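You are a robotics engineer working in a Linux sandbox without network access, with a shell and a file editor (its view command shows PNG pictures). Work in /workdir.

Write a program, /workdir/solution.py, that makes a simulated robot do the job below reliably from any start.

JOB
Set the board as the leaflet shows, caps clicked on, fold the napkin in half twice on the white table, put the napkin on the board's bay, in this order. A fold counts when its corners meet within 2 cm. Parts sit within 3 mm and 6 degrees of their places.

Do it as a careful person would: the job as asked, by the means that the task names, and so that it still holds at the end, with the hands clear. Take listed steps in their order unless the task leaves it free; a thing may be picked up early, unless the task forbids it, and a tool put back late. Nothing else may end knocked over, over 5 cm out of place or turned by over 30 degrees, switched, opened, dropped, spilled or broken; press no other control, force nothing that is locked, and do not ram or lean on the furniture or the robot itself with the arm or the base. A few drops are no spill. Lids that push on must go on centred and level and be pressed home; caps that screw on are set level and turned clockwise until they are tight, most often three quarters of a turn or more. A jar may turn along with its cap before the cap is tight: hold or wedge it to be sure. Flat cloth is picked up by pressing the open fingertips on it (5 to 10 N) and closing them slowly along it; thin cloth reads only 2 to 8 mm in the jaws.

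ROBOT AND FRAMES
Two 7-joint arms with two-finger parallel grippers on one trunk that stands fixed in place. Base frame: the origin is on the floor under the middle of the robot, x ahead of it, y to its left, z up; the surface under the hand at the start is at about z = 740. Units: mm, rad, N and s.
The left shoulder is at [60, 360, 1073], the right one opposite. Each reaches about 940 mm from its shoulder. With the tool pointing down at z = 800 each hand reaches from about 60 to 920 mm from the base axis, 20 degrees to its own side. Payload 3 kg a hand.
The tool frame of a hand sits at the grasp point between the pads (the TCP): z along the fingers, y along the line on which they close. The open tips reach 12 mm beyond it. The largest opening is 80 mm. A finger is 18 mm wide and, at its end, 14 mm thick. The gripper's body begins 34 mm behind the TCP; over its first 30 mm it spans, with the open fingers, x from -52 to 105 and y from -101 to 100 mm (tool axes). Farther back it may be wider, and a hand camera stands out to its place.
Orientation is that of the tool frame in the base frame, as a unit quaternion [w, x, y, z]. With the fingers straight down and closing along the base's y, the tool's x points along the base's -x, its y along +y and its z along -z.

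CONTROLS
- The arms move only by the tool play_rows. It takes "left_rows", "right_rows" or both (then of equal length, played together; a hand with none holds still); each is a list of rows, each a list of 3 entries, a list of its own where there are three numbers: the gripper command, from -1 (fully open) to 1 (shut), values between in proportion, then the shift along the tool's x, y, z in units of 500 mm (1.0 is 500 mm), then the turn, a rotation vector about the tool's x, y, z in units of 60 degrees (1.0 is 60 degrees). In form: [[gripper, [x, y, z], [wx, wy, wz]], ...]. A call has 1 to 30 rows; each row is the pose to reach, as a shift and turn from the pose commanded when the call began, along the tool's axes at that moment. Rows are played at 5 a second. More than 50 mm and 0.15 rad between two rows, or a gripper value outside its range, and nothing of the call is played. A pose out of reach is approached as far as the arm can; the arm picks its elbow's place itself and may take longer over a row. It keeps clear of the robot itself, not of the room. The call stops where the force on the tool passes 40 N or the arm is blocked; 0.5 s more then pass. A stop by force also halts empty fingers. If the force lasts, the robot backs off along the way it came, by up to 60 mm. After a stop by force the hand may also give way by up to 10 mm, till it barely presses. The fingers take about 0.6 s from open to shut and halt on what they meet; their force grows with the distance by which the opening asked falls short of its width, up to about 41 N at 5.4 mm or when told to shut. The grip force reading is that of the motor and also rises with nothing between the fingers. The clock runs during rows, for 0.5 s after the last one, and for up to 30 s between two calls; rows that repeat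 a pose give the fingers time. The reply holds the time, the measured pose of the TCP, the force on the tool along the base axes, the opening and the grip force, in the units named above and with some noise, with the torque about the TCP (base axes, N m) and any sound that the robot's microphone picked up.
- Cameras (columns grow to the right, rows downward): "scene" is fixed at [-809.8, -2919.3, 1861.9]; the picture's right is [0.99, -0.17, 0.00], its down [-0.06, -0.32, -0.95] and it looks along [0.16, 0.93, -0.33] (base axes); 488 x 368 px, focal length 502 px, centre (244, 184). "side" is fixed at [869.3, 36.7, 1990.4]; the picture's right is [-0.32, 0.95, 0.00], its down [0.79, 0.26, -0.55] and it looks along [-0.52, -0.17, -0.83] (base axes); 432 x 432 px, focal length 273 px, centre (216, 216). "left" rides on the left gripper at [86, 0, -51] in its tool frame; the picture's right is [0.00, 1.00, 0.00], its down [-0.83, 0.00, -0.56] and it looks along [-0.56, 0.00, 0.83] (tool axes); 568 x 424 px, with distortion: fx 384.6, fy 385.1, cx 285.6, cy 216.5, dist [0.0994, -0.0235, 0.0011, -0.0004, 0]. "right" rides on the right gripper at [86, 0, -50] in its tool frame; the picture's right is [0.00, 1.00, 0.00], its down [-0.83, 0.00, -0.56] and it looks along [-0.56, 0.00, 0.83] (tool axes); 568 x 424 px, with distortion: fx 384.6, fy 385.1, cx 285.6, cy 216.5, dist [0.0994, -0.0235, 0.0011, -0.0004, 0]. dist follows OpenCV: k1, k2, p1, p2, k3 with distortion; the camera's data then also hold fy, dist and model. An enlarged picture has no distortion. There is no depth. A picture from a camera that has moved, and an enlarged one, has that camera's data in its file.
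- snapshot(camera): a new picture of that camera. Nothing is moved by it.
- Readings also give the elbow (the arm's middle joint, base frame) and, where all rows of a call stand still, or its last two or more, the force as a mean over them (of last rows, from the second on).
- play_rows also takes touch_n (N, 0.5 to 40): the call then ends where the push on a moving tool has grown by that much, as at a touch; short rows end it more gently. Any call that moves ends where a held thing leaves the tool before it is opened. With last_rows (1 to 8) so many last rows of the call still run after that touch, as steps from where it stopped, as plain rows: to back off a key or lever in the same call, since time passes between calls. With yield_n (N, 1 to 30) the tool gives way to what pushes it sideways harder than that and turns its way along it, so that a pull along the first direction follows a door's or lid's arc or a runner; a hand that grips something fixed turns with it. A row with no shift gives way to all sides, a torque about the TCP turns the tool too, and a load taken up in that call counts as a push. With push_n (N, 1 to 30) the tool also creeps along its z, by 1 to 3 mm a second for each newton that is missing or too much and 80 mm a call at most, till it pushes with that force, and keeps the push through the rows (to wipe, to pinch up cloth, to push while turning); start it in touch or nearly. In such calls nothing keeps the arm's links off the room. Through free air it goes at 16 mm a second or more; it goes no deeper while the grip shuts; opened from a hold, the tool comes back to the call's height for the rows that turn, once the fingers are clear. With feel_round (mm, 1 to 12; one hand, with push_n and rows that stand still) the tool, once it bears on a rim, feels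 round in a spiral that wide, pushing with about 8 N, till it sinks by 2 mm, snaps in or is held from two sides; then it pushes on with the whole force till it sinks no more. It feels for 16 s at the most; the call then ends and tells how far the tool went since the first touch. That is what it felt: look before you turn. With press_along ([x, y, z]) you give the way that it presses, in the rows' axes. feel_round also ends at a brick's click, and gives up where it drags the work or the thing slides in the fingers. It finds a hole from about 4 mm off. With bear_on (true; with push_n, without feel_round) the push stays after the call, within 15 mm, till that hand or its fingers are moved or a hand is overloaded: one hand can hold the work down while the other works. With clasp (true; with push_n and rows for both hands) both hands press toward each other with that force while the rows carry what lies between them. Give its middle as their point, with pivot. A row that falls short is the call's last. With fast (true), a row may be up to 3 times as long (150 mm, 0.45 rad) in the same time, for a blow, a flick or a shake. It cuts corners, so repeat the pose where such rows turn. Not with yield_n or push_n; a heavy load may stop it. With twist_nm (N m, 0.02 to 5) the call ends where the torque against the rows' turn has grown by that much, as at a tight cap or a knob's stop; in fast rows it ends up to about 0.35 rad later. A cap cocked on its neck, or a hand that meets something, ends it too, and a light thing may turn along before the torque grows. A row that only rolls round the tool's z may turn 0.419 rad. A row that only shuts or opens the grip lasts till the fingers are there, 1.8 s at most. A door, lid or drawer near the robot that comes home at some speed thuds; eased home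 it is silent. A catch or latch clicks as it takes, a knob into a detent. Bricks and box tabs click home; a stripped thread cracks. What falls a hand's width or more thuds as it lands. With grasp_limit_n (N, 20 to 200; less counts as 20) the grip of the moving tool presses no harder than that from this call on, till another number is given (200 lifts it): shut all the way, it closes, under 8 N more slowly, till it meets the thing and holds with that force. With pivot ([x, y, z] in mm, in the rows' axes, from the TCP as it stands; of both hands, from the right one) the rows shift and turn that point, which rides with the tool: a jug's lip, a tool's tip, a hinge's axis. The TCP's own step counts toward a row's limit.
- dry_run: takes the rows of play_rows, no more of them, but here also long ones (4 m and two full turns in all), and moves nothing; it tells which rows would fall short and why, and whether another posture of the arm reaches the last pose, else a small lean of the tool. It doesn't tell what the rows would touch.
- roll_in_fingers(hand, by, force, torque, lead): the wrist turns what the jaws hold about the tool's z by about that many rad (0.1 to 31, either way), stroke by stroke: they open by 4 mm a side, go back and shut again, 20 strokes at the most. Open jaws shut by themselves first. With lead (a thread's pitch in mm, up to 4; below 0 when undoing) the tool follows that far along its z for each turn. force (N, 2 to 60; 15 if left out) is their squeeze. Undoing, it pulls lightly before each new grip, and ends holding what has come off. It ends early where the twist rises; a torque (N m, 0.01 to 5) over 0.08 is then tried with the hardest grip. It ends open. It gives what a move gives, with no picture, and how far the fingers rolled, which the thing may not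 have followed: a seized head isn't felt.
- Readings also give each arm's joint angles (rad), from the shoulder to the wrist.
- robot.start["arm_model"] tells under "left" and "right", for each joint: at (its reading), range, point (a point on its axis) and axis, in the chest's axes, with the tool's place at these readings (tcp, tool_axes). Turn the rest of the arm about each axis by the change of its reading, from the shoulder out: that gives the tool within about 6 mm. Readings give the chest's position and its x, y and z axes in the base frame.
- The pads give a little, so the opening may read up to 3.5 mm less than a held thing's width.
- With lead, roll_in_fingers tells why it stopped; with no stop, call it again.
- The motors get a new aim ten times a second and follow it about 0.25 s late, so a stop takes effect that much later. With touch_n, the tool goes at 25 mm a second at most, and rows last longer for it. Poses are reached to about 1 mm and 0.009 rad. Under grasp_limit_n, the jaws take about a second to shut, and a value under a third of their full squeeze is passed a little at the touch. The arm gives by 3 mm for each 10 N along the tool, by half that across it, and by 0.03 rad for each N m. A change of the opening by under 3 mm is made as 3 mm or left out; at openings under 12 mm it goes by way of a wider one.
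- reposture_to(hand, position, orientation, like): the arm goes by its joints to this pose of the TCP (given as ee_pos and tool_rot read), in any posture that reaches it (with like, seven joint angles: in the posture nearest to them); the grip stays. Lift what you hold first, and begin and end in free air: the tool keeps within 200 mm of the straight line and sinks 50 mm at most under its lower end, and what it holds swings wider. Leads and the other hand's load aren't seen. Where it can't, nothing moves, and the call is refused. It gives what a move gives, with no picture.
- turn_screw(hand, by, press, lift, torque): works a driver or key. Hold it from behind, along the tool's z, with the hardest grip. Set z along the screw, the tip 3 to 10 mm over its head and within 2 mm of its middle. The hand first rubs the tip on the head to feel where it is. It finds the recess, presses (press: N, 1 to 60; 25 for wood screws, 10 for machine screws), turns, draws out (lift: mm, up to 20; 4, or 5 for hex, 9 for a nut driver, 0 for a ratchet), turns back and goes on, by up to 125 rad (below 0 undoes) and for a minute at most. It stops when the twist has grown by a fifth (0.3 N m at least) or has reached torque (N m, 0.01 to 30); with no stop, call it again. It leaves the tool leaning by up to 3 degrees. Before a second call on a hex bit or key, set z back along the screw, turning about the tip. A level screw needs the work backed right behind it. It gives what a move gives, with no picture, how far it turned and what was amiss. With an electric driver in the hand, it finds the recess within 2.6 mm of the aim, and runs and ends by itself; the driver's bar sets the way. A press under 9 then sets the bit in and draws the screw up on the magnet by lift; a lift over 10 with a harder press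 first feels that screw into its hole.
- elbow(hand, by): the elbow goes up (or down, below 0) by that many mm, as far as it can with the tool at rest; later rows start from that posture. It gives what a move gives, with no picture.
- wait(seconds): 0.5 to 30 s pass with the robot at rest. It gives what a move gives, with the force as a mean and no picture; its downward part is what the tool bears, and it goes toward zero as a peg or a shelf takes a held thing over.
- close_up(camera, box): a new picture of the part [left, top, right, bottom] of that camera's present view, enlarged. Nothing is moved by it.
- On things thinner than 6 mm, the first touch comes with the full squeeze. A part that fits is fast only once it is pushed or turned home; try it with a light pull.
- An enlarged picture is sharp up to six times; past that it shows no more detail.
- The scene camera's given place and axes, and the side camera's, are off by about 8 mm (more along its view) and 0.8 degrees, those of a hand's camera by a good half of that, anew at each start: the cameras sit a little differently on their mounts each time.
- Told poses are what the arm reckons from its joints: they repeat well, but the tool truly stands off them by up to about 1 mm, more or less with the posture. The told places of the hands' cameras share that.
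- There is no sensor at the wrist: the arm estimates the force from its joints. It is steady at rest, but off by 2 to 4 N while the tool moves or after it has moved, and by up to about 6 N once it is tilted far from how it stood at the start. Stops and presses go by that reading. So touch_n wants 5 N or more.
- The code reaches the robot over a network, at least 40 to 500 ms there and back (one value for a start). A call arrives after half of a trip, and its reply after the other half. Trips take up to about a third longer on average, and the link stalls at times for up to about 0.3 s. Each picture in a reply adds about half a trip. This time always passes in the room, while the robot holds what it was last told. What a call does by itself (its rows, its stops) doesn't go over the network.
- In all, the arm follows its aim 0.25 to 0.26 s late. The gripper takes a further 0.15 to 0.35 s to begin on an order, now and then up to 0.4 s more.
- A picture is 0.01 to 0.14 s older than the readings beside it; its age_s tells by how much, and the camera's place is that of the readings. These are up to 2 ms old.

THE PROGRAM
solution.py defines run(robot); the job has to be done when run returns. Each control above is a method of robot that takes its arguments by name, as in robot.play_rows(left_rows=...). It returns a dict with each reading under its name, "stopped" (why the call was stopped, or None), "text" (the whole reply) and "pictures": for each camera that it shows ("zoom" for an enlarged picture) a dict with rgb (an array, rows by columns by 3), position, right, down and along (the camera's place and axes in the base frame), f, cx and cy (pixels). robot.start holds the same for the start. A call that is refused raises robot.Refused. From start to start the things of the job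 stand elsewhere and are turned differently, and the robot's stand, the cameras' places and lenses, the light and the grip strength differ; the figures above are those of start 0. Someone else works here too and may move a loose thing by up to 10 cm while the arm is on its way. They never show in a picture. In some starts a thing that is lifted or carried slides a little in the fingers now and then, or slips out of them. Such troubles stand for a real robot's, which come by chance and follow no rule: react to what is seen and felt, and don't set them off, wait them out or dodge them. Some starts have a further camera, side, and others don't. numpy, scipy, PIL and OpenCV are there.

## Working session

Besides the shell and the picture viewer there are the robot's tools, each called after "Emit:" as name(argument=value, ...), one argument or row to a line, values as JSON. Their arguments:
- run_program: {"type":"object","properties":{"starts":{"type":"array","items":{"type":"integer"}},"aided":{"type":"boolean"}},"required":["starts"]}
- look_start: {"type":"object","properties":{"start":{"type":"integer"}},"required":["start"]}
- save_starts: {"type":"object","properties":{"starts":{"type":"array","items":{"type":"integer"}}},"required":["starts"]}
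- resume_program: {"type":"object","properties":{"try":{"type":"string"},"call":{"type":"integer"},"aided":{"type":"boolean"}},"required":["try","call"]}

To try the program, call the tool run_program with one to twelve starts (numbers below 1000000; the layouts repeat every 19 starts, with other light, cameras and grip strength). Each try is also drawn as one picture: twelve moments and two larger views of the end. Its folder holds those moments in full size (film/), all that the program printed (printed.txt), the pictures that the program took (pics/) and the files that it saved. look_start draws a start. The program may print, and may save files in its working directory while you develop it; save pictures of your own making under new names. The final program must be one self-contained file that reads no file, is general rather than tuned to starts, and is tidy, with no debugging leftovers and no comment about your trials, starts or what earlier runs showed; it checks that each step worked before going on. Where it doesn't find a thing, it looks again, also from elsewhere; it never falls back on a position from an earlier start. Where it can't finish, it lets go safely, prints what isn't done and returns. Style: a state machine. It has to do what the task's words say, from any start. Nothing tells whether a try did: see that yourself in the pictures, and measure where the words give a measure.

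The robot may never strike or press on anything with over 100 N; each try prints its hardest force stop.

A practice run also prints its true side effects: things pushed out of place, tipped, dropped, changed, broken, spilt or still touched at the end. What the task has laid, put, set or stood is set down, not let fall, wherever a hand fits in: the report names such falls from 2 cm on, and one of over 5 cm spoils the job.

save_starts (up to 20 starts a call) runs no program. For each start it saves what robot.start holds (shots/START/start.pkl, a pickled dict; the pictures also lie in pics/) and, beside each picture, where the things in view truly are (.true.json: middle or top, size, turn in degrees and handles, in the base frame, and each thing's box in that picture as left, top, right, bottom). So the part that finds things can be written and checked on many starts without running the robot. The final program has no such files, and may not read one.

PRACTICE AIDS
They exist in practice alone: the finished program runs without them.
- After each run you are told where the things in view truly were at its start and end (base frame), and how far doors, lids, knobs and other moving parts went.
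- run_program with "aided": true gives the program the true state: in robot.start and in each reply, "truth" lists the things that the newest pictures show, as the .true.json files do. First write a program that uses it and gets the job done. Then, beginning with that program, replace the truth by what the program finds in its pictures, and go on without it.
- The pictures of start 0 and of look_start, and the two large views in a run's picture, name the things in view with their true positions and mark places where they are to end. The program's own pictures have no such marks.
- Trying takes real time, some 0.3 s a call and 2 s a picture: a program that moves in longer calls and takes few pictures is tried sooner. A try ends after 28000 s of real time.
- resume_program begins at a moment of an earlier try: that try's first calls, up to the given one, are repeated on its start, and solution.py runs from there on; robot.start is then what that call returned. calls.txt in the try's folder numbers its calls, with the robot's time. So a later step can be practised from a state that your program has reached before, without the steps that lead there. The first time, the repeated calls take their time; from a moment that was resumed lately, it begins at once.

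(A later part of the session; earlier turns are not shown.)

Emit:
run_program(
  starts=[475,480,481,492,494,499,500,511,513,518,519,530],
  aided=true,
)

```text
start 475: the program ran to its end; ended at 104 s after 54 calls; force stops 0; side effects: none; picture: runs/028_start475/film.png
truly, at the start (base frame, mm): small martini glass middle [675.0, 222.0, 796.0], turned 63.0 degrees; copper cup middle [652.0, -3.0, 761.0], turned 176.0 degrees; olive dish middle [451.0, -311.0, 753.0], turned 174.0 degrees; vermouth atomiser middle [384.0, -330.0, 778.0], turned -99.0 degrees; small carafe middle [777.0, -339.0, 784.0], turned -33.0 degrees; carafe stopper middle [765.0, 179.0, 752.0], turned 30.0 degrees; atomiser cap middle [721.0, -190.0, 752.0], turned -12.0 degrees; napkin middle [478.0, 105.0, 740.0], its own corners [[345.0, 241.0, 741.0], [341.0, -19.0, 742.0], [604.0, -26.0, 741.0], [608.0, 234.0, 741.0]], 100% lying open; white table top [675.0, 410.0, 740.0], turned 90.0 degrees; board's bay top [450.0, -160.0, 753.0], turned -90.0 degrees; martini board middle [515.0, -160.0, 751.0], turned -90.0 degrees; small holder middle [660.0, 104.0, 746.0], turned -90.0 degrees; lemon bitters bottle middle [525.0, -495.0, 792.0], turned 12.0 degrees; plum bitters bottle middle [607.0, -495.0, 792.0], turned 12.0 degrees; orange bitters bottle middle [690.0, -495.0, 792.0], turned 0.0 degrees; leaflet middle [927.0, -136.0, 873.0], turned -91.0 degrees
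truly, at the end (base frame, mm): small martini glass middle [675.0, 222.0, 796.0], turned 63.0 degrees; copper cup middle [652.0, -3.0, 761.0], turned 176.0 degrees; olive dish middle [451.0, -311.0, 753.0], turned 174.0 degrees; vermouth atomiser middle [384.0, -330.0, 778.0], turned -99.0 degrees; small carafe middle [777.0, -339.0, 784.0], turned -33.0 degrees; napkin middle [465.0, -145.0, 760.0], its own corners [[398.0, -86.0, 760.0], [411.0, -91.0, 754.0], [407.0, -89.0, 754.0], [408.0, -83.0, 755.0]], 24% lying open; white table top [675.0, 410.0, 740.0], turned 90.0 degrees; board's bay top [450.0, -160.0, 753.0], turned -90.0 degrees; martini board middle [515.0, -160.0, 751.0], turned -90.0 degrees; green dasher middle [464.0, -570.0, 772.0], turned 90.0 degrees; red dust cap middle [412.0, -570.0, 757.0], turned 90.0 degrees; orange dasher middle [464.0, -520.0, 772.0], turned 90.0 degrees; blue dust cap middle [412.0, -520.0, 757.0], turned 90.0 degrees; purple dasher middle [464.0, -620.0, 772.0], turned 90.0 degrees; yellow dust cap middle [412.0, -620.0, 757.0], turned 90.0 degrees; lemon bitters bottle middle [525.0, -495.0, 792.0], turned 12.0 degrees

start 480: the program ran to its end; ended at 107 s after 54 calls; force stops 0; side effects: none; picture: runs/028_start480/film.png
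truly, at the start (base frame, mm): small martini glass middle [817.0, 171.0, 796.0], turned 115.0 degrees; copper cup middle [769.0, -1.0, 761.0], turned -139.0 degrees; olive dish middle [547.0, -333.0, 753.0], turned -118.0 degrees; vermouth atomiser middle [438.0, -355.0, 778.0], turned -178.0 degrees; small carafe middle [777.0, -99.0, 784.0], turned 155.0 degrees; carafe stopper middle [727.0, 289.0, 752.0], turned 71.0 degrees; atomiser cap middle [782.0, 162.0, 752.0], turned 30.0 degrees; napkin middle [517.0, 113.0, 740.0], its own corners [[362.0, 224.0, 741.0], [402.0, -32.0, 742.0], [662.0, 5.0, 741.0], [622.0, 262.0, 741.0]], 100% lying open; white table top [725.0, 410.0, 740.0], turned 90.0 degrees; board's bay top [500.0, -160.0, 753.0], turned -90.0 degrees; martini board middle [565.0, -160.0, 751.0], turned -90.0 degrees; small holder middle [717.0, 124.0, 746.0], turned -83.0 degrees; lemon bitters bottle middle [575.0, -495.0, 792.0], turned 12.0 degrees; plum bitters bottle middle [657.0, -495.0, 792.0], turned 12.0 degrees
truly, at the end (base frame, mm): small martini glass middle [817.0, 171.0, 796.0], turned 115.0 degrees; copper cup middle [769.0, -1.0, 761.0], turned -139.0 degrees; olive dish middle [547.0, -333.0, 753.0], turned -118.0 degrees; vermouth atomiser middle [438.0, -355.0, 778.0], turned -178.0 degrees; small carafe middle [777.0, -99.0, 784.0], turned 155.0 degrees; carafe stopper middle [727.0, 289.0, 752.0], turned 71.0 degrees; napkin middle [507.0, -148.0, 757.0], its own corners [[444.0, -88.0, 761.0], [445.0, -86.0, 754.0], [443.0, -92.0, 754.0], [453.0, -85.0, 755.0]], 26% lying open; white table top [725.0, 410.0, 740.0], turned 90.0 degrees; board's bay top [500.0, -160.0, 753.0], turned -90.0 degrees; martini board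 middle [565.0, -160.0, 751.0], turned -90.0 degrees; red dust cap middle [462.0, -570.0, 757.0], turned 90.0 degrees; blue dust cap middle [462.0, -520.0, 757.0], turned 90.0 degrees; yellow dust cap middle [462.0, -620.0, 757.0], turned 90.0 degrees; green dasher middle [514.0, -570.0, 772.0], turned 90.0 degrees; orange dasher middle [514.0, -520.0, 772.0], turned 90.0 degrees; purple dasher middle [514.0, -620.0, 772.0], turned 90.0 degrees

start 481: the program ran to its end; ended at 107 s after 54 calls; force stops 0; side effects: none; picture: runs/028_start481/film.png
truly, at the start (base frame, mm): small martini glass middle [814.0, 234.0, 796.0], turned 113.0 degrees; copper cup middle [731.0, -46.0, 761.0], turned 79.0 degrees; olive dish middle [473.0, -387.0, 753.0], turned 62.0 degrees; vermouth atomiser middle [561.0, -405.0, 778.0], turned 94.0 degrees; small carafe middle [714.0, -374.0, 784.0], turned -126.0 degrees; carafe stopper middle [737.0, 184.0, 752.0], turned 158.0 degrees; atomiser cap middle [798.0, 13.0, 752.0], turned -44.0 degrees; napkin middle [521.0, 96.0, 740.0], its own corners [[396.0, 239.0, 741.0], [377.0, -20.0, 742.0], [639.0, -42.0, 741.0], [658.0, 217.0, 741.0]], 100% lying open; white table top [725.0, 360.0, 740.0], turned 90.0 degrees; board's bay top [500.0, -210.0, 753.0], turned -90.0 degrees; martini board middle [565.0, -210.0, 751.0], turned -90.0 degrees; lemon bitters bottle middle [575.0, -545.0, 792.0], turned 12.0 degrees; small holder middle [710.0, 54.0, 746.0], turned -90.0 degrees; orange dasher middle [514.0, -570.0, 772.0], turned 90.0 degrees; plum bitters bottle middle [657.0, -545.0, 792.0], turned 12.0 degrees
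truly, at the end (base frame, mm): small martini glass middle [814.0, 234.0, 796.0], turned 113.0 degrees; copper cup middle [731.0, -46.0, 761.0], turned 79.0 degrees; olive dish middle [473.0, -387.0, 753.0], turned 62.0 degrees; vermouth atomiser middle [561.0, -405.0, 778.0], turned 94.0 degrees; small carafe middle [714.0, -374.0, 784.0], turned -126.0 degrees; carafe stopper middle [737.0, 184.0, 752.0], turned 158.0 degrees; napkin middle [515.0, -189.0, 757.0], its own corners [[468.0, -118.0, 761.0], [468.0, -114.0, 754.0], [467.0, -118.0, 755.0], [473.0, -115.0, 755.0]], 27% lying open; white table top [725.0, 360.0, 740.0], turned 90.0 degrees; board's bay top [500.0, -210.0, 753.0], turned -90.0 degrees; martini board middle [565.0, -210.0, 751.0], turned -90.0 degrees; blue dust cap middle [462.0, -570.0, 757.0], turned 90.0 degrees; orange dasher middle [514.0, -570.0, 772.0], turned 90.0 degrees; red dust cap middle [462.0, -620.0, 757.0], turned 90.0 degrees; green dasher middle [514.0, -620.0, 772.0], turned 90.0 degrees; lemon bitters bottle middle [575.0, -545.0, 792.0], turned 12.0 degrees; yellow dust cap middle [462.0, -670.0, 757.0], turned 90.0 degrees

start 492: the program ran to its end; ended at 115 s after 54 calls; force stops 0; side effects: none; picture: runs/028_start492/film.png
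truly, at the start (base frame, mm): small martini glass middle [758.0, 90.0, 796.0], turned 47.0 degrees; copper cup middle [646.0, 294.0, 761.0], turned 114.0 degrees; olive dish middle [359.0, -368.0, 753.0], turned 112.0 degrees; vermouth atomiser middle [708.0, -418.0, 778.0], turned 26.0 degrees; small carafe middle [433.0, -362.0, 784.0], turned 0.0 degrees; carafe stopper middle [641.0, 171.0, 752.0], turned 93.0 degrees; atomiser cap middle [642.0, 218.0, 752.0], turned 118.0 degrees; napkin middle [461.0, 66.0, 740.0], its own corners [[313.0, 186.0, 741.0], [340.0, -73.0, 742.0], [601.0, -49.0, 741.0], [575.0, 209.0, 741.0]], 100% lying open; white table top [675.0, 360.0, 740.0], turned 90.0 degrees; board's bay top [450.0, -210.0, 753.0], turned -90.0 degrees; martini board middle [515.0, -210.0, 751.0], turned -90.0 degrees; lemon bitters bottle middle [525.0, -545.0, 792.0], turned 12.0 degrees; plum bitters bottle middle [607.0, -545.0, 792.0], turned 12.0 degrees; orange bitters bottle middle [690.0, -545.0, 792.0], turned 0.0 degrees; small holder middle [660.0, 54.0, 746.0], turned -90.0 degrees; leaflet middle [904.0, -194.0, 873.0], turned -91.0 degrees
truly, at the end (base frame, mm): small martini glass middle [758.0, 90.0, 796.0], turned 47.0 degrees; copper cup middle [646.0, 294.0, 761.0], turned 114.0 degrees; olive dish middle [359.0, -368.0, 753.0], turned 112.0 degrees; vermouth atomiser middle [708.0, -418.0, 778.0], turned 26.0 degrees; small carafe middle [433.0, -362.0, 784.0], turned 0.0 degrees; napkin middle [460.0, -203.0, 758.0], its own corners [[412.0, -141.0, 760.0], [413.0, -123.0, 754.0], [408.0, -128.0, 755.0], [424.0, -135.0, 756.0]], 27% lying open; white table top [675.0, 360.0, 740.0], turned 90.0 degrees; board's bay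 top [450.0, -210.0, 753.0], turned -90.0 degrees; martini board middle [515.0, -210.0, 751.0], turned -90.0 degrees; orange dasher middle [464.0, -570.0, 772.0], turned 90.0 degrees; blue dust cap middle [412.0, -570.0, 757.0], turned 90.0 degrees; lemon bitters bottle middle [525.0, -545.0, 792.0], turned 12.0 degrees; green dasher middle [464.0, -620.0, 772.0], turned 90.0 degrees; red dust cap middle [412.0, -620.0, 757.0], turned 90.0 degrees; purple dasher middle [464.0, -670.0, 772.0], turned 90.0 degrees; yellow dust cap middle [412.0, -670.0, 757.0], turned 90.0 degrees

start 494: the program ran to its end; ended at 111 s after 55 calls; force stops 0; side effects: none; picture: runs/028_start494/film.png
truly, at the start (base frame, mm): small martini glass middle [675.0, 222.0, 796.0], turned 63.0 degrees; copper cup middle [652.0, -3.0, 761.0], turned 176.0 degrees; olive dish middle [451.0, -311.0, 753.0], turned 174.0 degrees; vermouth atomiser middle [384.0, -330.0, 778.0], turned -99.0 degrees; small carafe middle [777.0, -339.0, 784.0], turned -33.0 degrees; carafe stopper middle [765.0, 179.0, 752.0], turned 30.0 degrees; atomiser cap middle [721.0, -190.0, 752.0], turned -12.0 degrees; napkin middle [478.0, 105.0, 740.0], its own corners [[345.0, 241.0, 741.0], [341.0, -19.0, 742.0], [604.0, -26.0, 741.0], [608.0, 234.0, 741.0]], 100% lying open; white table top [675.0, 410.0, 740.0], turned 90.0 degrees; board's bay top [450.0, -160.0, 753.0], turned -90.0 degrees; small holder middle [660.0, 104.0, 746.0], turned -90.0 degrees; plum bitters bottle middle [607.0, -495.0, 792.0], turned 12.0 degrees; lemon bitters bottle middle [525.0, -495.0, 792.0], turned 12.0 degrees; orange bitters bottle middle [690.0, -495.0, 792.0], turned 0.0 degrees;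 martini board middle [515.0, -160.0, 751.0], turned -90.0 degrees; bitters caddy middle [615.0, -680.0, 764.0], turned -90.0 degrees
truly, at the end (base frame, mm): small martini glass middle [675.0, 222.0, 796.0], turned 63.0 degrees; copper cup middle [652.0, -3.0, 761.0], turned 176.0 degrees; olive dish middle [451.0, -311.0, 753.0], turned 174.0 degrees; vermouth atomiser middle [384.0, -330.0, 778.0], turned -99.0 degrees; small carafe middle [777.0, -339.0, 784.0], turned -33.0 degrees; napkin middle [457.0, -153.0, 759.0], its own corners [[394.0, -92.0, 764.0], [412.0, -75.0, 754.0], [399.0, -98.0, 754.0], [404.0, -85.0, 754.0]], 26% lying open; white table top [675.0, 410.0, 740.0], turned 90.0 degrees; board's bay top [450.0, -160.0, 753.0], turned -90.0 degrees; martini board middle [515.0, -160.0, 751.0], turned -90.0 degrees; green dasher middle [464.0, -570.0, 772.0], turned 90.0 degrees; orange dasher middle [464.0, -520.0, 772.0], turned 90.0 degrees; red dust cap middle [412.0, -570.0, 757.0], turned 90.0 degrees; blue dust cap middle [412.0, -520.0, 757.0], turned 90.0 degrees; purple dasher middle [464.0, -620.0, 772.0], turned 90.0 degrees; yellow dust cap middle [412.0, -620.0, 757.0], turned 90.0 degrees; lemon bitters bottle middle [525.0, -495.0, 792.0], turned 12.0 degrees

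start 499: the program ran to its end; ended at 120 s after 54 calls; force stops 0; side effects: none; picture: runs/028_start499/film.png
truly, at the start (base frame, mm): small martini glass middle [817.0, 171.0, 796.0], turned 115.0 degrees; copper cup middle [769.0, -1.0, 761.0], turned -139.0 degrees; olive dish middle [547.0, -333.0, 753.0], turned -118.0 degrees; vermouth atomiser middle [438.0, -355.0, 778.0], turned -178.0 degrees; small carafe middle [777.0, -99.0, 784.0], turned 155.0 degrees; carafe stopper middle [727.0, 289.0, 752.0], turned 71.0 degrees; atomiser cap middle [782.0, 162.0, 752.0], turned 30.0 degrees; napkin middle [517.0, 113.0, 740.0], its own corners [[362.0, 224.0, 741.0], [402.0, -32.0, 742.0], [662.0, 5.0, 741.0], [622.0, 262.0, 741.0]], 100% lying open; white table top [725.0, 410.0, 740.0], turned 90.0 degrees; board's bay top [500.0, -160.0, 753.0], turned -90.0 degrees; small holder middle [717.0, 124.0, 746.0], turned -83.0 degrees; martini board middle [565.0, -160.0, 751.0], turned -90.0 degrees; lemon bitters bottle middle [575.0, -495.0, 792.0], turned 12.0 degrees; plum bitters bottle middle [657.0, -495.0, 792.0], turned 12.0 degrees; orange bitters bottle middle [740.0, -495.0, 792.0], turned 0.0 degrees
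truly, at the end (base frame, mm): small martini glass middle [817.0, 171.0, 796.0], turned 115.0 degrees; copper cup middle [769.0, -1.0, 761.0], turned -139.0 degrees; olive dish middle [547.0, -333.0, 753.0], turned -118.0 degrees; vermouth atomiser middle [438.0, -355.0, 778.0], turned -178.0 degrees; small carafe middle [777.0, -99.0, 784.0], turned 155.0 degrees; napkin middle [514.0, -145.0, 760.0], its own corners [[473.0, -71.0, 764.0], [496.0, -62.0, 764.0], [468.0, -77.0, 754.0], [482.0, -71.0, 754.0]], 25% lying open; white table top [725.0, 410.0, 740.0], turned 90.0 degrees; board's bay top [500.0, -160.0, 753.0], turned -90.0 degrees; martini board middle [565.0, -160.0, 751.0], turned -90.0 degrees; red dust cap middle [462.0, -570.0, 757.0], turned 90.0 degrees; blue dust cap middle [462.0, -520.0, 757.0], turned 90.0 degrees; yellow dust cap middle [462.0, -620.0, 757.0], turned 90.0 degrees; green dasher middle [514.0, -570.0, 772.0], turned 90.0 degrees; orange dasher middle [514.0, -520.0, 772.0], turned 90.0 degrees; purple dasher middle [514.0, -620.0, 772.0], turned 90.0 degrees; purple dust cap middle [462.0, -670.0, 757.0], turned 90.0 degrees

start 500: the program ran to its end; ended at 118 s after 54 calls; force stops 0; side effects: none; picture: runs/028_start500/film.png
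truly, at the start (base frame, mm): small martini glass middle [814.0, 233.0, 796.0], turned 113.0 degrees; copper cup middle [731.0, -47.0, 761.0], turned 79.0 degrees; olive dish middle [473.0, -387.0, 753.0], turned 62.0 degrees; vermouth atomiser middle [561.0, -405.0, 778.0], turned 94.0 degrees; small carafe middle [713.0, -374.0, 784.0], turned -126.0 degrees; carafe stopper middle [737.0, 184.0, 752.0], turned 158.0 degrees; atomiser cap middle [798.0, 13.0, 752.0], turned -44.0 degrees; napkin middle [521.0, 95.0, 740.0], its own corners [[396.0, 239.0, 741.0], [377.0, -20.0, 742.0], [639.0, -42.0, 741.0], [658.0, 217.0, 741.0]], 100% lying open; white table top [725.0, 360.0, 740.0], turned 90.0 degrees; board's bay top [500.0, -210.0, 753.0], turned -90.0 degrees; martini board middle [565.0, -210.0, 751.0], turned -90.0 degrees; small holder middle [710.0, 54.0, 746.0], turned -90.0 degrees; lemon bitters bottle middle [575.0, -545.0, 792.0], turned 12.0 degrees; plum bitters bottle middle [657.0, -545.0, 792.0], turned 12.0 degrees; orange bitters bottle middle [740.0, -545.0, 792.0], turned 0.0 degrees; green t-shirt middle [554.0, 551.0, 753.0], its own corners (two of the hem, then the upper outer ends) [[749.0, 326.0, 742.0], [749.0, 746.0, 741.0], [429.0, 805.0, 752.0], [444.0, 318.0, 776.0]], the middle of its top edge [417.0, 561.0, 743.0], 45% lying open
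truly, at the end (base frame, mm): small martini glass middle [814.0, 233.0, 796.0], turned 113.0 degrees; copper cup middle [731.0, -47.0, 761.0], turned 79.0 degrees; olive dish middle [473.0, -387.0, 753.0], turned 62.0 degrees; vermouth atomiser middle [561.0, -405.0, 778.0], turned 94.0 degrees; small carafe middle [713.0, -374.0, 784.0], turned -126.0 degrees; carafe stopper middle [737.0, 184.0, 752.0], turned 158.0 degrees; napkin middle [519.0, -192.0, 759.0], its own corners [[469.0, -128.0, 756.0], [498.0, -111.0, 766.0], [477.0, -117.0, 754.0], [477.0, -121.0, 755.0]], 27% lying open; board's bay top [500.0, -210.0, 753.0], turned -90.0 degrees; martini board middle [565.0, -210.0, 751.0], turned -90.0 degrees; blue dust cap middle [462.0, -570.0, 757.0], turned 90.0 degrees; red dust cap middle [462.0, -620.0, 757.0], turned 90.0 degrees; orange dasher middle [514.0, -570.0, 772.0], turned 90.0 degrees; green dasher middle [514.0, -620.0, 772.0], turned 90.0 degrees; yellow dust cap middle [462.0, -670.0, 757.0], turned 90.0 degrees; lemon bitters bottle middle [575.0, -545.0, 792.0], turned 12.0 degrees; purple dasher middle [514.0, -670.0, 772.0], turned 90.0 degrees

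start 511: the program ran to its end; ended at 118 s after 54 calls; force stops 0; side effects: none; picture: runs/028_start511/film.png
truly, at the start (base frame, mm): small martini glass middle [758.0, 90.0, 796.0], turned 47.0 degrees; copper cup middle [646.0, 294.0, 761.0], turned 114.0 degrees; olive dish middle [359.0, -368.0, 753.0], turned 112.0 degrees; vermouth atomiser middle [708.0, -418.0, 778.0], turned 26.0 degrees; small carafe middle [433.0, -362.0, 784.0], turned 0.0 degrees; carafe stopper middle [641.0, 171.0, 752.0], turned 93.0 degrees; atomiser cap middle [642.0, 218.0, 752.0], turned 118.0 degrees; napkin middle [461.0, 66.0, 740.0], its own corners [[313.0, 186.0, 741.0], [340.0, -73.0, 742.0], [601.0, -49.0, 741.0], [575.0, 209.0, 741.0]], 100% lying open; white table top [675.0, 360.0, 740.0], turned 90.0 degrees; board's bay top [450.0, -210.0, 753.0], turned -90.0 degrees; martini board middle [515.0, -210.0, 751.0], turned -90.0 degrees; lemon bitters bottle middle [525.0, -545.0, 792.0], turned 12.0 degrees; small holder middle [660.0, 54.0, 746.0], turned -90.0 degrees; plum bitters bottle middle [607.0, -545.0, 792.0], turned 12.0 degrees; orange bitters bottle middle [690.0, -545.0, 792.0], turned 0.0 degrees
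truly, at the end (base frame, mm): small martini glass middle [758.0, 90.0, 796.0], turned 47.0 degrees; copper cup middle [646.0, 294.0, 761.0], turned 114.0 degrees; olive dish middle [359.0, -368.0, 753.0], turned 112.0 degrees; vermouth atomiser middle [708.0, -418.0, 778.0], turned 26.0 degrees; small carafe middle [433.0, -362.0, 784.0], turned 0.0 degrees; carafe stopper middle [641.0, 171.0, 752.0], turned 93.0 degrees; napkin middle [454.0, -196.0, 757.0], its own corners [[380.0, -150.0, 762.0], [396.0, -133.0, 754.0], [396.0, -137.0, 754.0], [399.0, -127.0, 754.0]], 28% lying open; board's bay top [450.0, -210.0, 753.0], turned -90.0 degrees; martini board middle [515.0, -210.0, 751.0], turned -90.0 degrees; orange dasher middle [464.0, -570.0, 772.0], turned 90.0 degrees; blue dust cap middle [412.0, -570.0, 757.0], turned 90.0 degrees; lemon bitters bottle middle [525.0, -545.0, 792.0], turned 12.0 degrees; green dasher middle [464.0, -620.0, 772.0], turned 90.0 degrees; red dust cap middle [412.0, -620.0, 757.0], turned 90.0 degrees; purple dasher middle [464.0, -670.0, 772.0], turned 90.0 degrees; yellow dust cap middle [412.0, -670.0, 757.0], turned 90.0 degrees

start 513: the program ran to its end; ended at 119 s after 54 calls; force stops 0; side effects: none; picture: runs/028_start513/film.png
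truly, at the start (base frame, mm): small martini glass middle [675.0, 222.0, 796.0], turned 63.0 degrees; copper cup middle [652.0, -3.0, 761.0], turned 176.0 degrees; olive dish middle [451.0, -311.0, 753.0], turned 174.0 degrees; vermouth atomiser middle [384.0, -330.0, 778.0], turned -99.0 degrees; small carafe middle [777.0, -339.0, 784.0], turned -33.0 degrees; carafe stopper middle [765.0, 179.0, 752.0], turned 30.0 degrees; atomiser cap middle [721.0, -190.0, 752.0], turned -12.0 degrees; napkin middle [478.0, 105.0, 740.0], its own corners [[345.0, 241.0, 741.0], [341.0, -19.0, 742.0], [604.0, -26.0, 741.0], [608.0, 234.0, 741.0]], 100% lying open; white table top [675.0, 410.0, 740.0], turned 90.0 degrees; board's bay top [450.0, -160.0, 753.0], turned -90.0 degrees; lemon bitters bottle middle [525.0, -495.0, 792.0], turned 12.0 degrees; plum bitters bottle middle [607.0, -495.0, 792.0], turned 12.0 degrees; orange bitters bottle middle [690.0, -495.0, 792.0], turned 0.0 degrees; small holder middle [660.0, 104.0, 746.0], turned -90.0 degrees; martini board middle [515.0, -160.0, 751.0], turned -90.0 degrees; dasher holder middle [438.0, -645.0, 747.0], turned -90.0 degrees
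truly, at the end (base frame, mm): small martini glass middle [675.0, 222.0, 796.0], turned 63.0 degrees; copper cup middle [652.0, -3.0, 761.0], turned 176.0 degrees; olive dish middle [451.0, -311.0, 753.0], turned 174.0 degrees; vermouth atomiser middle [384.0, -330.0, 778.0], turned -99.0 degrees; small carafe middle [777.0, -339.0, 784.0], turned -33.0 degrees; napkin middle [453.0, -153.0, 760.0], its own corners [[407.0, -79.0, 759.0], [408.0, -79.0, 754.0], [406.0, -89.0, 755.0], [412.0, -77.0, 754.0]], 24% lying open; white table top [675.0, 410.0, 740.0], turned 90.0 degrees; board's bay top [450.0, -160.0, 753.0], turned -90.0 degrees; martini board middle [515.0, -160.0, 751.0], turned -90.0 degrees; green dasher middle [464.0, -570.0, 772.0], turned 90.0 degrees; red dust cap middle [412.0, -570.0, 757.0], turned 90.0 degrees; orange dasher middle [464.0, -520.0, 772.0], turned 90.0 degrees; blue dust cap middle [412.0, -520.0, 757.0], turned 90.0 degrees; purple dasher middle [464.0, -620.0, 772.0], turned 90.0 degrees; yellow dust cap middle [412.0, -620.0, 757.0], turned 90.0 degrees; lemon bitters bottle middle [525.0, -495.0, 792.0], turned 12.0 degrees

start 518: the program ran to its end; ended at 109 s after 53 calls; force stops 0; side effects: none; picture: runs/028_start518/film.png
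truly, at the start (base frame, mm): small martini glass middle [817.0, 171.0, 796.0], turned 115.0 degrees; copper cup middle [769.0, -1.0, 761.0], turned -139.0 degrees; olive dish middle [547.0, -333.0, 753.0], turned -118.0 degrees; vermouth atomiser middle [438.0, -355.0, 778.0], turned -178.0 degrees; small carafe middle [777.0, -99.0, 784.0], turned 155.0 degrees; carafe stopper middle [727.0, 289.0, 752.0], turned 71.0 degrees; atomiser cap middle [782.0, 162.0, 752.0], turned 30.0 degrees; napkin middle [517.0, 113.0, 740.0], its own corners [[362.0, 224.0, 741.0], [402.0, -32.0, 742.0], [662.0, 5.0, 741.0], [622.0, 262.0, 741.0]], 100% lying open; white table top [725.0, 410.0, 740.0], turned 90.0 degrees; board's bay top [500.0, -160.0, 753.0], turned -90.0 degrees; martini board middle [565.0, -160.0, 751.0], turned -90.0 degrees; small holder middle [717.0, 124.0, 746.0], turned -83.0 degrees; lemon bitters bottle middle [575.0, -495.0, 792.0], turned 12.0 degrees; orange dasher middle [514.0, -520.0, 772.0], turned 90.0 degrees; plum bitters bottle middle [657.0, -495.0, 792.0], turned 12.0 degrees
truly, at the end (base frame, mm): small martini glass middle [817.0, 171.0, 796.0], turned 115.0 degrees; copper cup middle [769.0, -1.0, 761.0], turned -139.0 degrees; olive dish middle [547.0, -333.0, 753.0], turned -118.0 degrees; vermouth atomiser middle [438.0, -355.0, 778.0], turned -178.0 degrees; small carafe middle [777.0, -99.0, 784.0], turned 155.0 degrees; carafe stopper middle [727.0, 289.0, 752.0], turned 71.0 degrees; napkin middle [493.0, -121.0, 763.0], its own corners [[571.0, -106.0, 761.0], [451.0, -7.0, 767.0], [473.0, -8.0, 765.0], [551.0, -97.0, 754.0]], 30% lying open; board's bay top [500.0, -160.0, 753.0], turned -90.0 degrees; martini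 board middle [565.0, -160.0, 751.0], turned -90.0 degrees; red dust cap middle [462.0, -570.0, 757.0], turned 90.0 degrees; blue dust cap middle [462.0, -520.0, 757.0], turned 90.0 degrees; yellow dust cap middle [462.0, -620.0, 757.0], turned 90.0 degrees; green dasher middle [514.0, -570.0, 772.0], turned 90.0 degrees; orange dasher middle [514.0, -520.0, 772.0], turned 90.0 degrees; purple dasher middle [514.0, -620.0, 772.0], turned 90.0 degrees; purple dust cap middle [462.0, -670.0, 757.0], turned 90.0 degrees

start 519: the program ran to its end; ended at 108 s after 53 calls; force stops 0; side effects: none; picture: runs/028_start519/film.png
truly, at the start (base frame, mm): small martini glass middle [814.0, 234.0, 796.0], turned 113.0 degrees; copper cup middle [731.0, -46.0, 761.0], turned 79.0 degrees; olive dish middle [473.0, -387.0, 753.0], turned 62.0 degrees; vermouth atomiser middle [561.0, -405.0, 778.0], turned 94.0 degrees; small carafe middle [714.0, -374.0, 784.0], turned -126.0 degrees; carafe stopper middle [737.0, 184.0, 752.0], turned 158.0 degrees; atomiser cap middle [798.0, 13.0, 752.0], turned -44.0 degrees; napkin middle [521.0, 96.0, 740.0], its own corners [[396.0, 239.0, 741.0], [377.0, -20.0, 742.0], [639.0, -42.0, 741.0], [658.0, 217.0, 741.0]], 100% lying open; white table top [725.0, 360.0, 740.0], turned 90.0 degrees; board's bay top [500.0, -210.0, 753.0], turned -90.0 degrees; martini board middle [565.0, -210.0, 751.0], turned -90.0 degrees; small holder middle [710.0, 54.0, 746.0], turned -90.0 degrees; lemon bitters bottle middle [575.0, -545.0, 792.0], turned 12.0 degrees; plum bitters bottle middle [657.0, -545.0, 792.0], turned 12.0 degrees; green t-shirt middle [554.0, 551.0, 753.0], its own corners (two of the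 hem, then the upper outer ends) [[748.0, 326.0, 742.0], [749.0, 747.0, 741.0], [429.0, 805.0, 752.0], [444.0, 318.0, 776.0]], the middle of its top edge [417.0, 562.0, 743.0], 45% lying open; orange bitters bottle middle [740.0, -545.0, 792.0], turned 0.0 degrees
truly, at the end (base frame, mm): small martini glass middle [814.0, 234.0, 796.0], turned 113.0 degrees; copper cup middle [731.0, -46.0, 761.0], turned 79.0 degrees; olive dish middle [473.0, -387.0, 753.0], turned 62.0 degrees; vermouth atomiser middle [561.0, -405.0, 778.0], turned 94.0 degrees; small carafe middle [714.0, -374.0, 784.0], turned -126.0 degrees; carafe stopper middle [737.0, 184.0, 752.0], turned 158.0 degrees; napkin middle [509.0, -213.0, 757.0], its own corners [[573.0, -153.0, 761.0], [572.0, -155.0, 754.0], [571.0, -157.0, 755.0], [578.0, -160.0, 755.0]], 26% lying open; white table top [725.0, 360.0, 740.0], turned 90.0 degrees; board's bay top [500.0, -210.0, 753.0], turned -90.0 degrees; martini board middle [565.0, -210.0, 751.0], turned -90.0 degrees; blue dust cap middle [462.0, -570.0, 757.0], turned 90.0 degrees; red dust cap middle [462.0, -620.0, 757.0], turned 90.0 degrees; orange dasher middle [514.0, -570.0, 772.0], turned 90.0 degrees; green dasher middle [514.0, -620.0, 772.0], turned 90.0 degrees; yellow dust cap middle [462.0, -670.0, 757.0], turned 90.0 degrees; lemon bitters bottle middle [575.0, -545.0, 792.0], turned 12.0 degrees

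start 530: the program ran to its end; ended at 100 s after 53 calls; force stops 0; side effects: none; picture: runs/028_start530/film.png
truly, at the start (base frame, mm): small martini glass middle [758.0, 90.0, 796.0], turned 47.0 degrees; copper cup middle [646.0, 294.0, 761.0], turned 114.0 degrees; olive dish middle [359.0, -368.0, 753.0], turned 112.0 degrees; vermouth atomiser middle [708.0, -418.0, 778.0], turned 26.0 degrees; small carafe middle [433.0, -362.0, 784.0], turned 0.0 degrees; carafe stopper middle [641.0, 171.0, 752.0], turned 93.0 degrees; atomiser cap middle [642.0, 218.0, 752.0], turned 118.0 degrees; napkin middle [461.0, 66.0, 740.0], its own corners [[313.0, 186.0, 741.0], [340.0, -73.0, 742.0], [601.0, -49.0, 741.0], [575.0, 209.0, 741.0]], 100% lying open; white table top [675.0, 360.0, 740.0], turned 90.0 degrees; board's bay top [450.0, -210.0, 753.0], turned -90.0 degrees; martini board middle [515.0, -210.0, 751.0], turned -90.0 degrees; small holder middle [660.0, 54.0, 746.0], turned -90.0 degrees; lemon bitters bottle middle [525.0, -545.0, 792.0], turned 12.0 degrees; plum bitters bottle middle [607.0, -545.0, 792.0], turned 12.0 degrees; orange bitters bottle middle [690.0, -545.0, 792.0], turned 0.0 degrees
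truly, at the end (base frame, mm): small martini glass middle [758.0, 90.0, 796.0], turned 47.0 degrees; copper cup middle [646.0, 294.0, 761.0], turned 114.0 degrees; olive dish middle [359.0, -368.0, 753.0], turned 112.0 degrees; vermouth atomiser middle [708.0, -418.0, 778.0], turned 26.0 degrees; small carafe middle [433.0, -362.0, 784.0], turned 0.0 degrees; carafe stopper middle [641.0, 171.0, 752.0], turned 93.0 degrees; atomiser cap middle [642.0, 218.0, 752.0], turned 118.0 degrees; napkin middle [441.0, -211.0, 759.0], its own corners [[491.0, -152.0, 758.0], [479.0, -136.0, 754.0], [481.0, -134.0, 755.0], [488.0, -144.0, 755.0]], 26% lying open; white table top [675.0, 360.0, 740.0], turned 90.0 degrees; board's bay top [450.0, -210.0, 753.0], turned -90.0 degrees; martini board middle [515.0, -210.0, 751.0], turned -90.0 degrees; orange dasher middle [464.0, -570.0, 772.0], turned 90.0 degrees; blue dust cap middle [412.0, -570.0, 757.0], turned 90.0 degrees; lemon bitters bottle middle [525.0, -545.0, 792.0], turned 12.0 degrees; green dasher middle [464.0, -620.0, 772.0], turned 90.0 degrees; red dust cap middle [412.0, -620.0, 757.0], turned 90.0 degrees
```

```bash
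cd /workdir; ls; wc -l *.py
```

```text
all_truth.txt
base0.py
base1.py
cl.py
dev.py
exp.py
exp2.py
exp3.py
exp4.py
exp5.py
exp6.py
exp7.py
exp8.py
exp_cloth.py
lay.py
lg.sh
mont.py
par.py
pics
runs
shots
solution.py
start0
v
zm.py
  105 base0.py
   81 base1.py
   29 cl.py
   26 dev.py
   21 exp.py
   32 exp2.py
   48 exp3.py
   19 exp4.py
   39 exp5.py
   38 exp6.py
   29 exp7.py
   26 exp8.py
   92 exp_cloth.py
   14 lay.py
   14 mont.py
    3 par.py
  308 solution.py
   11 zm.py
  935 total
```

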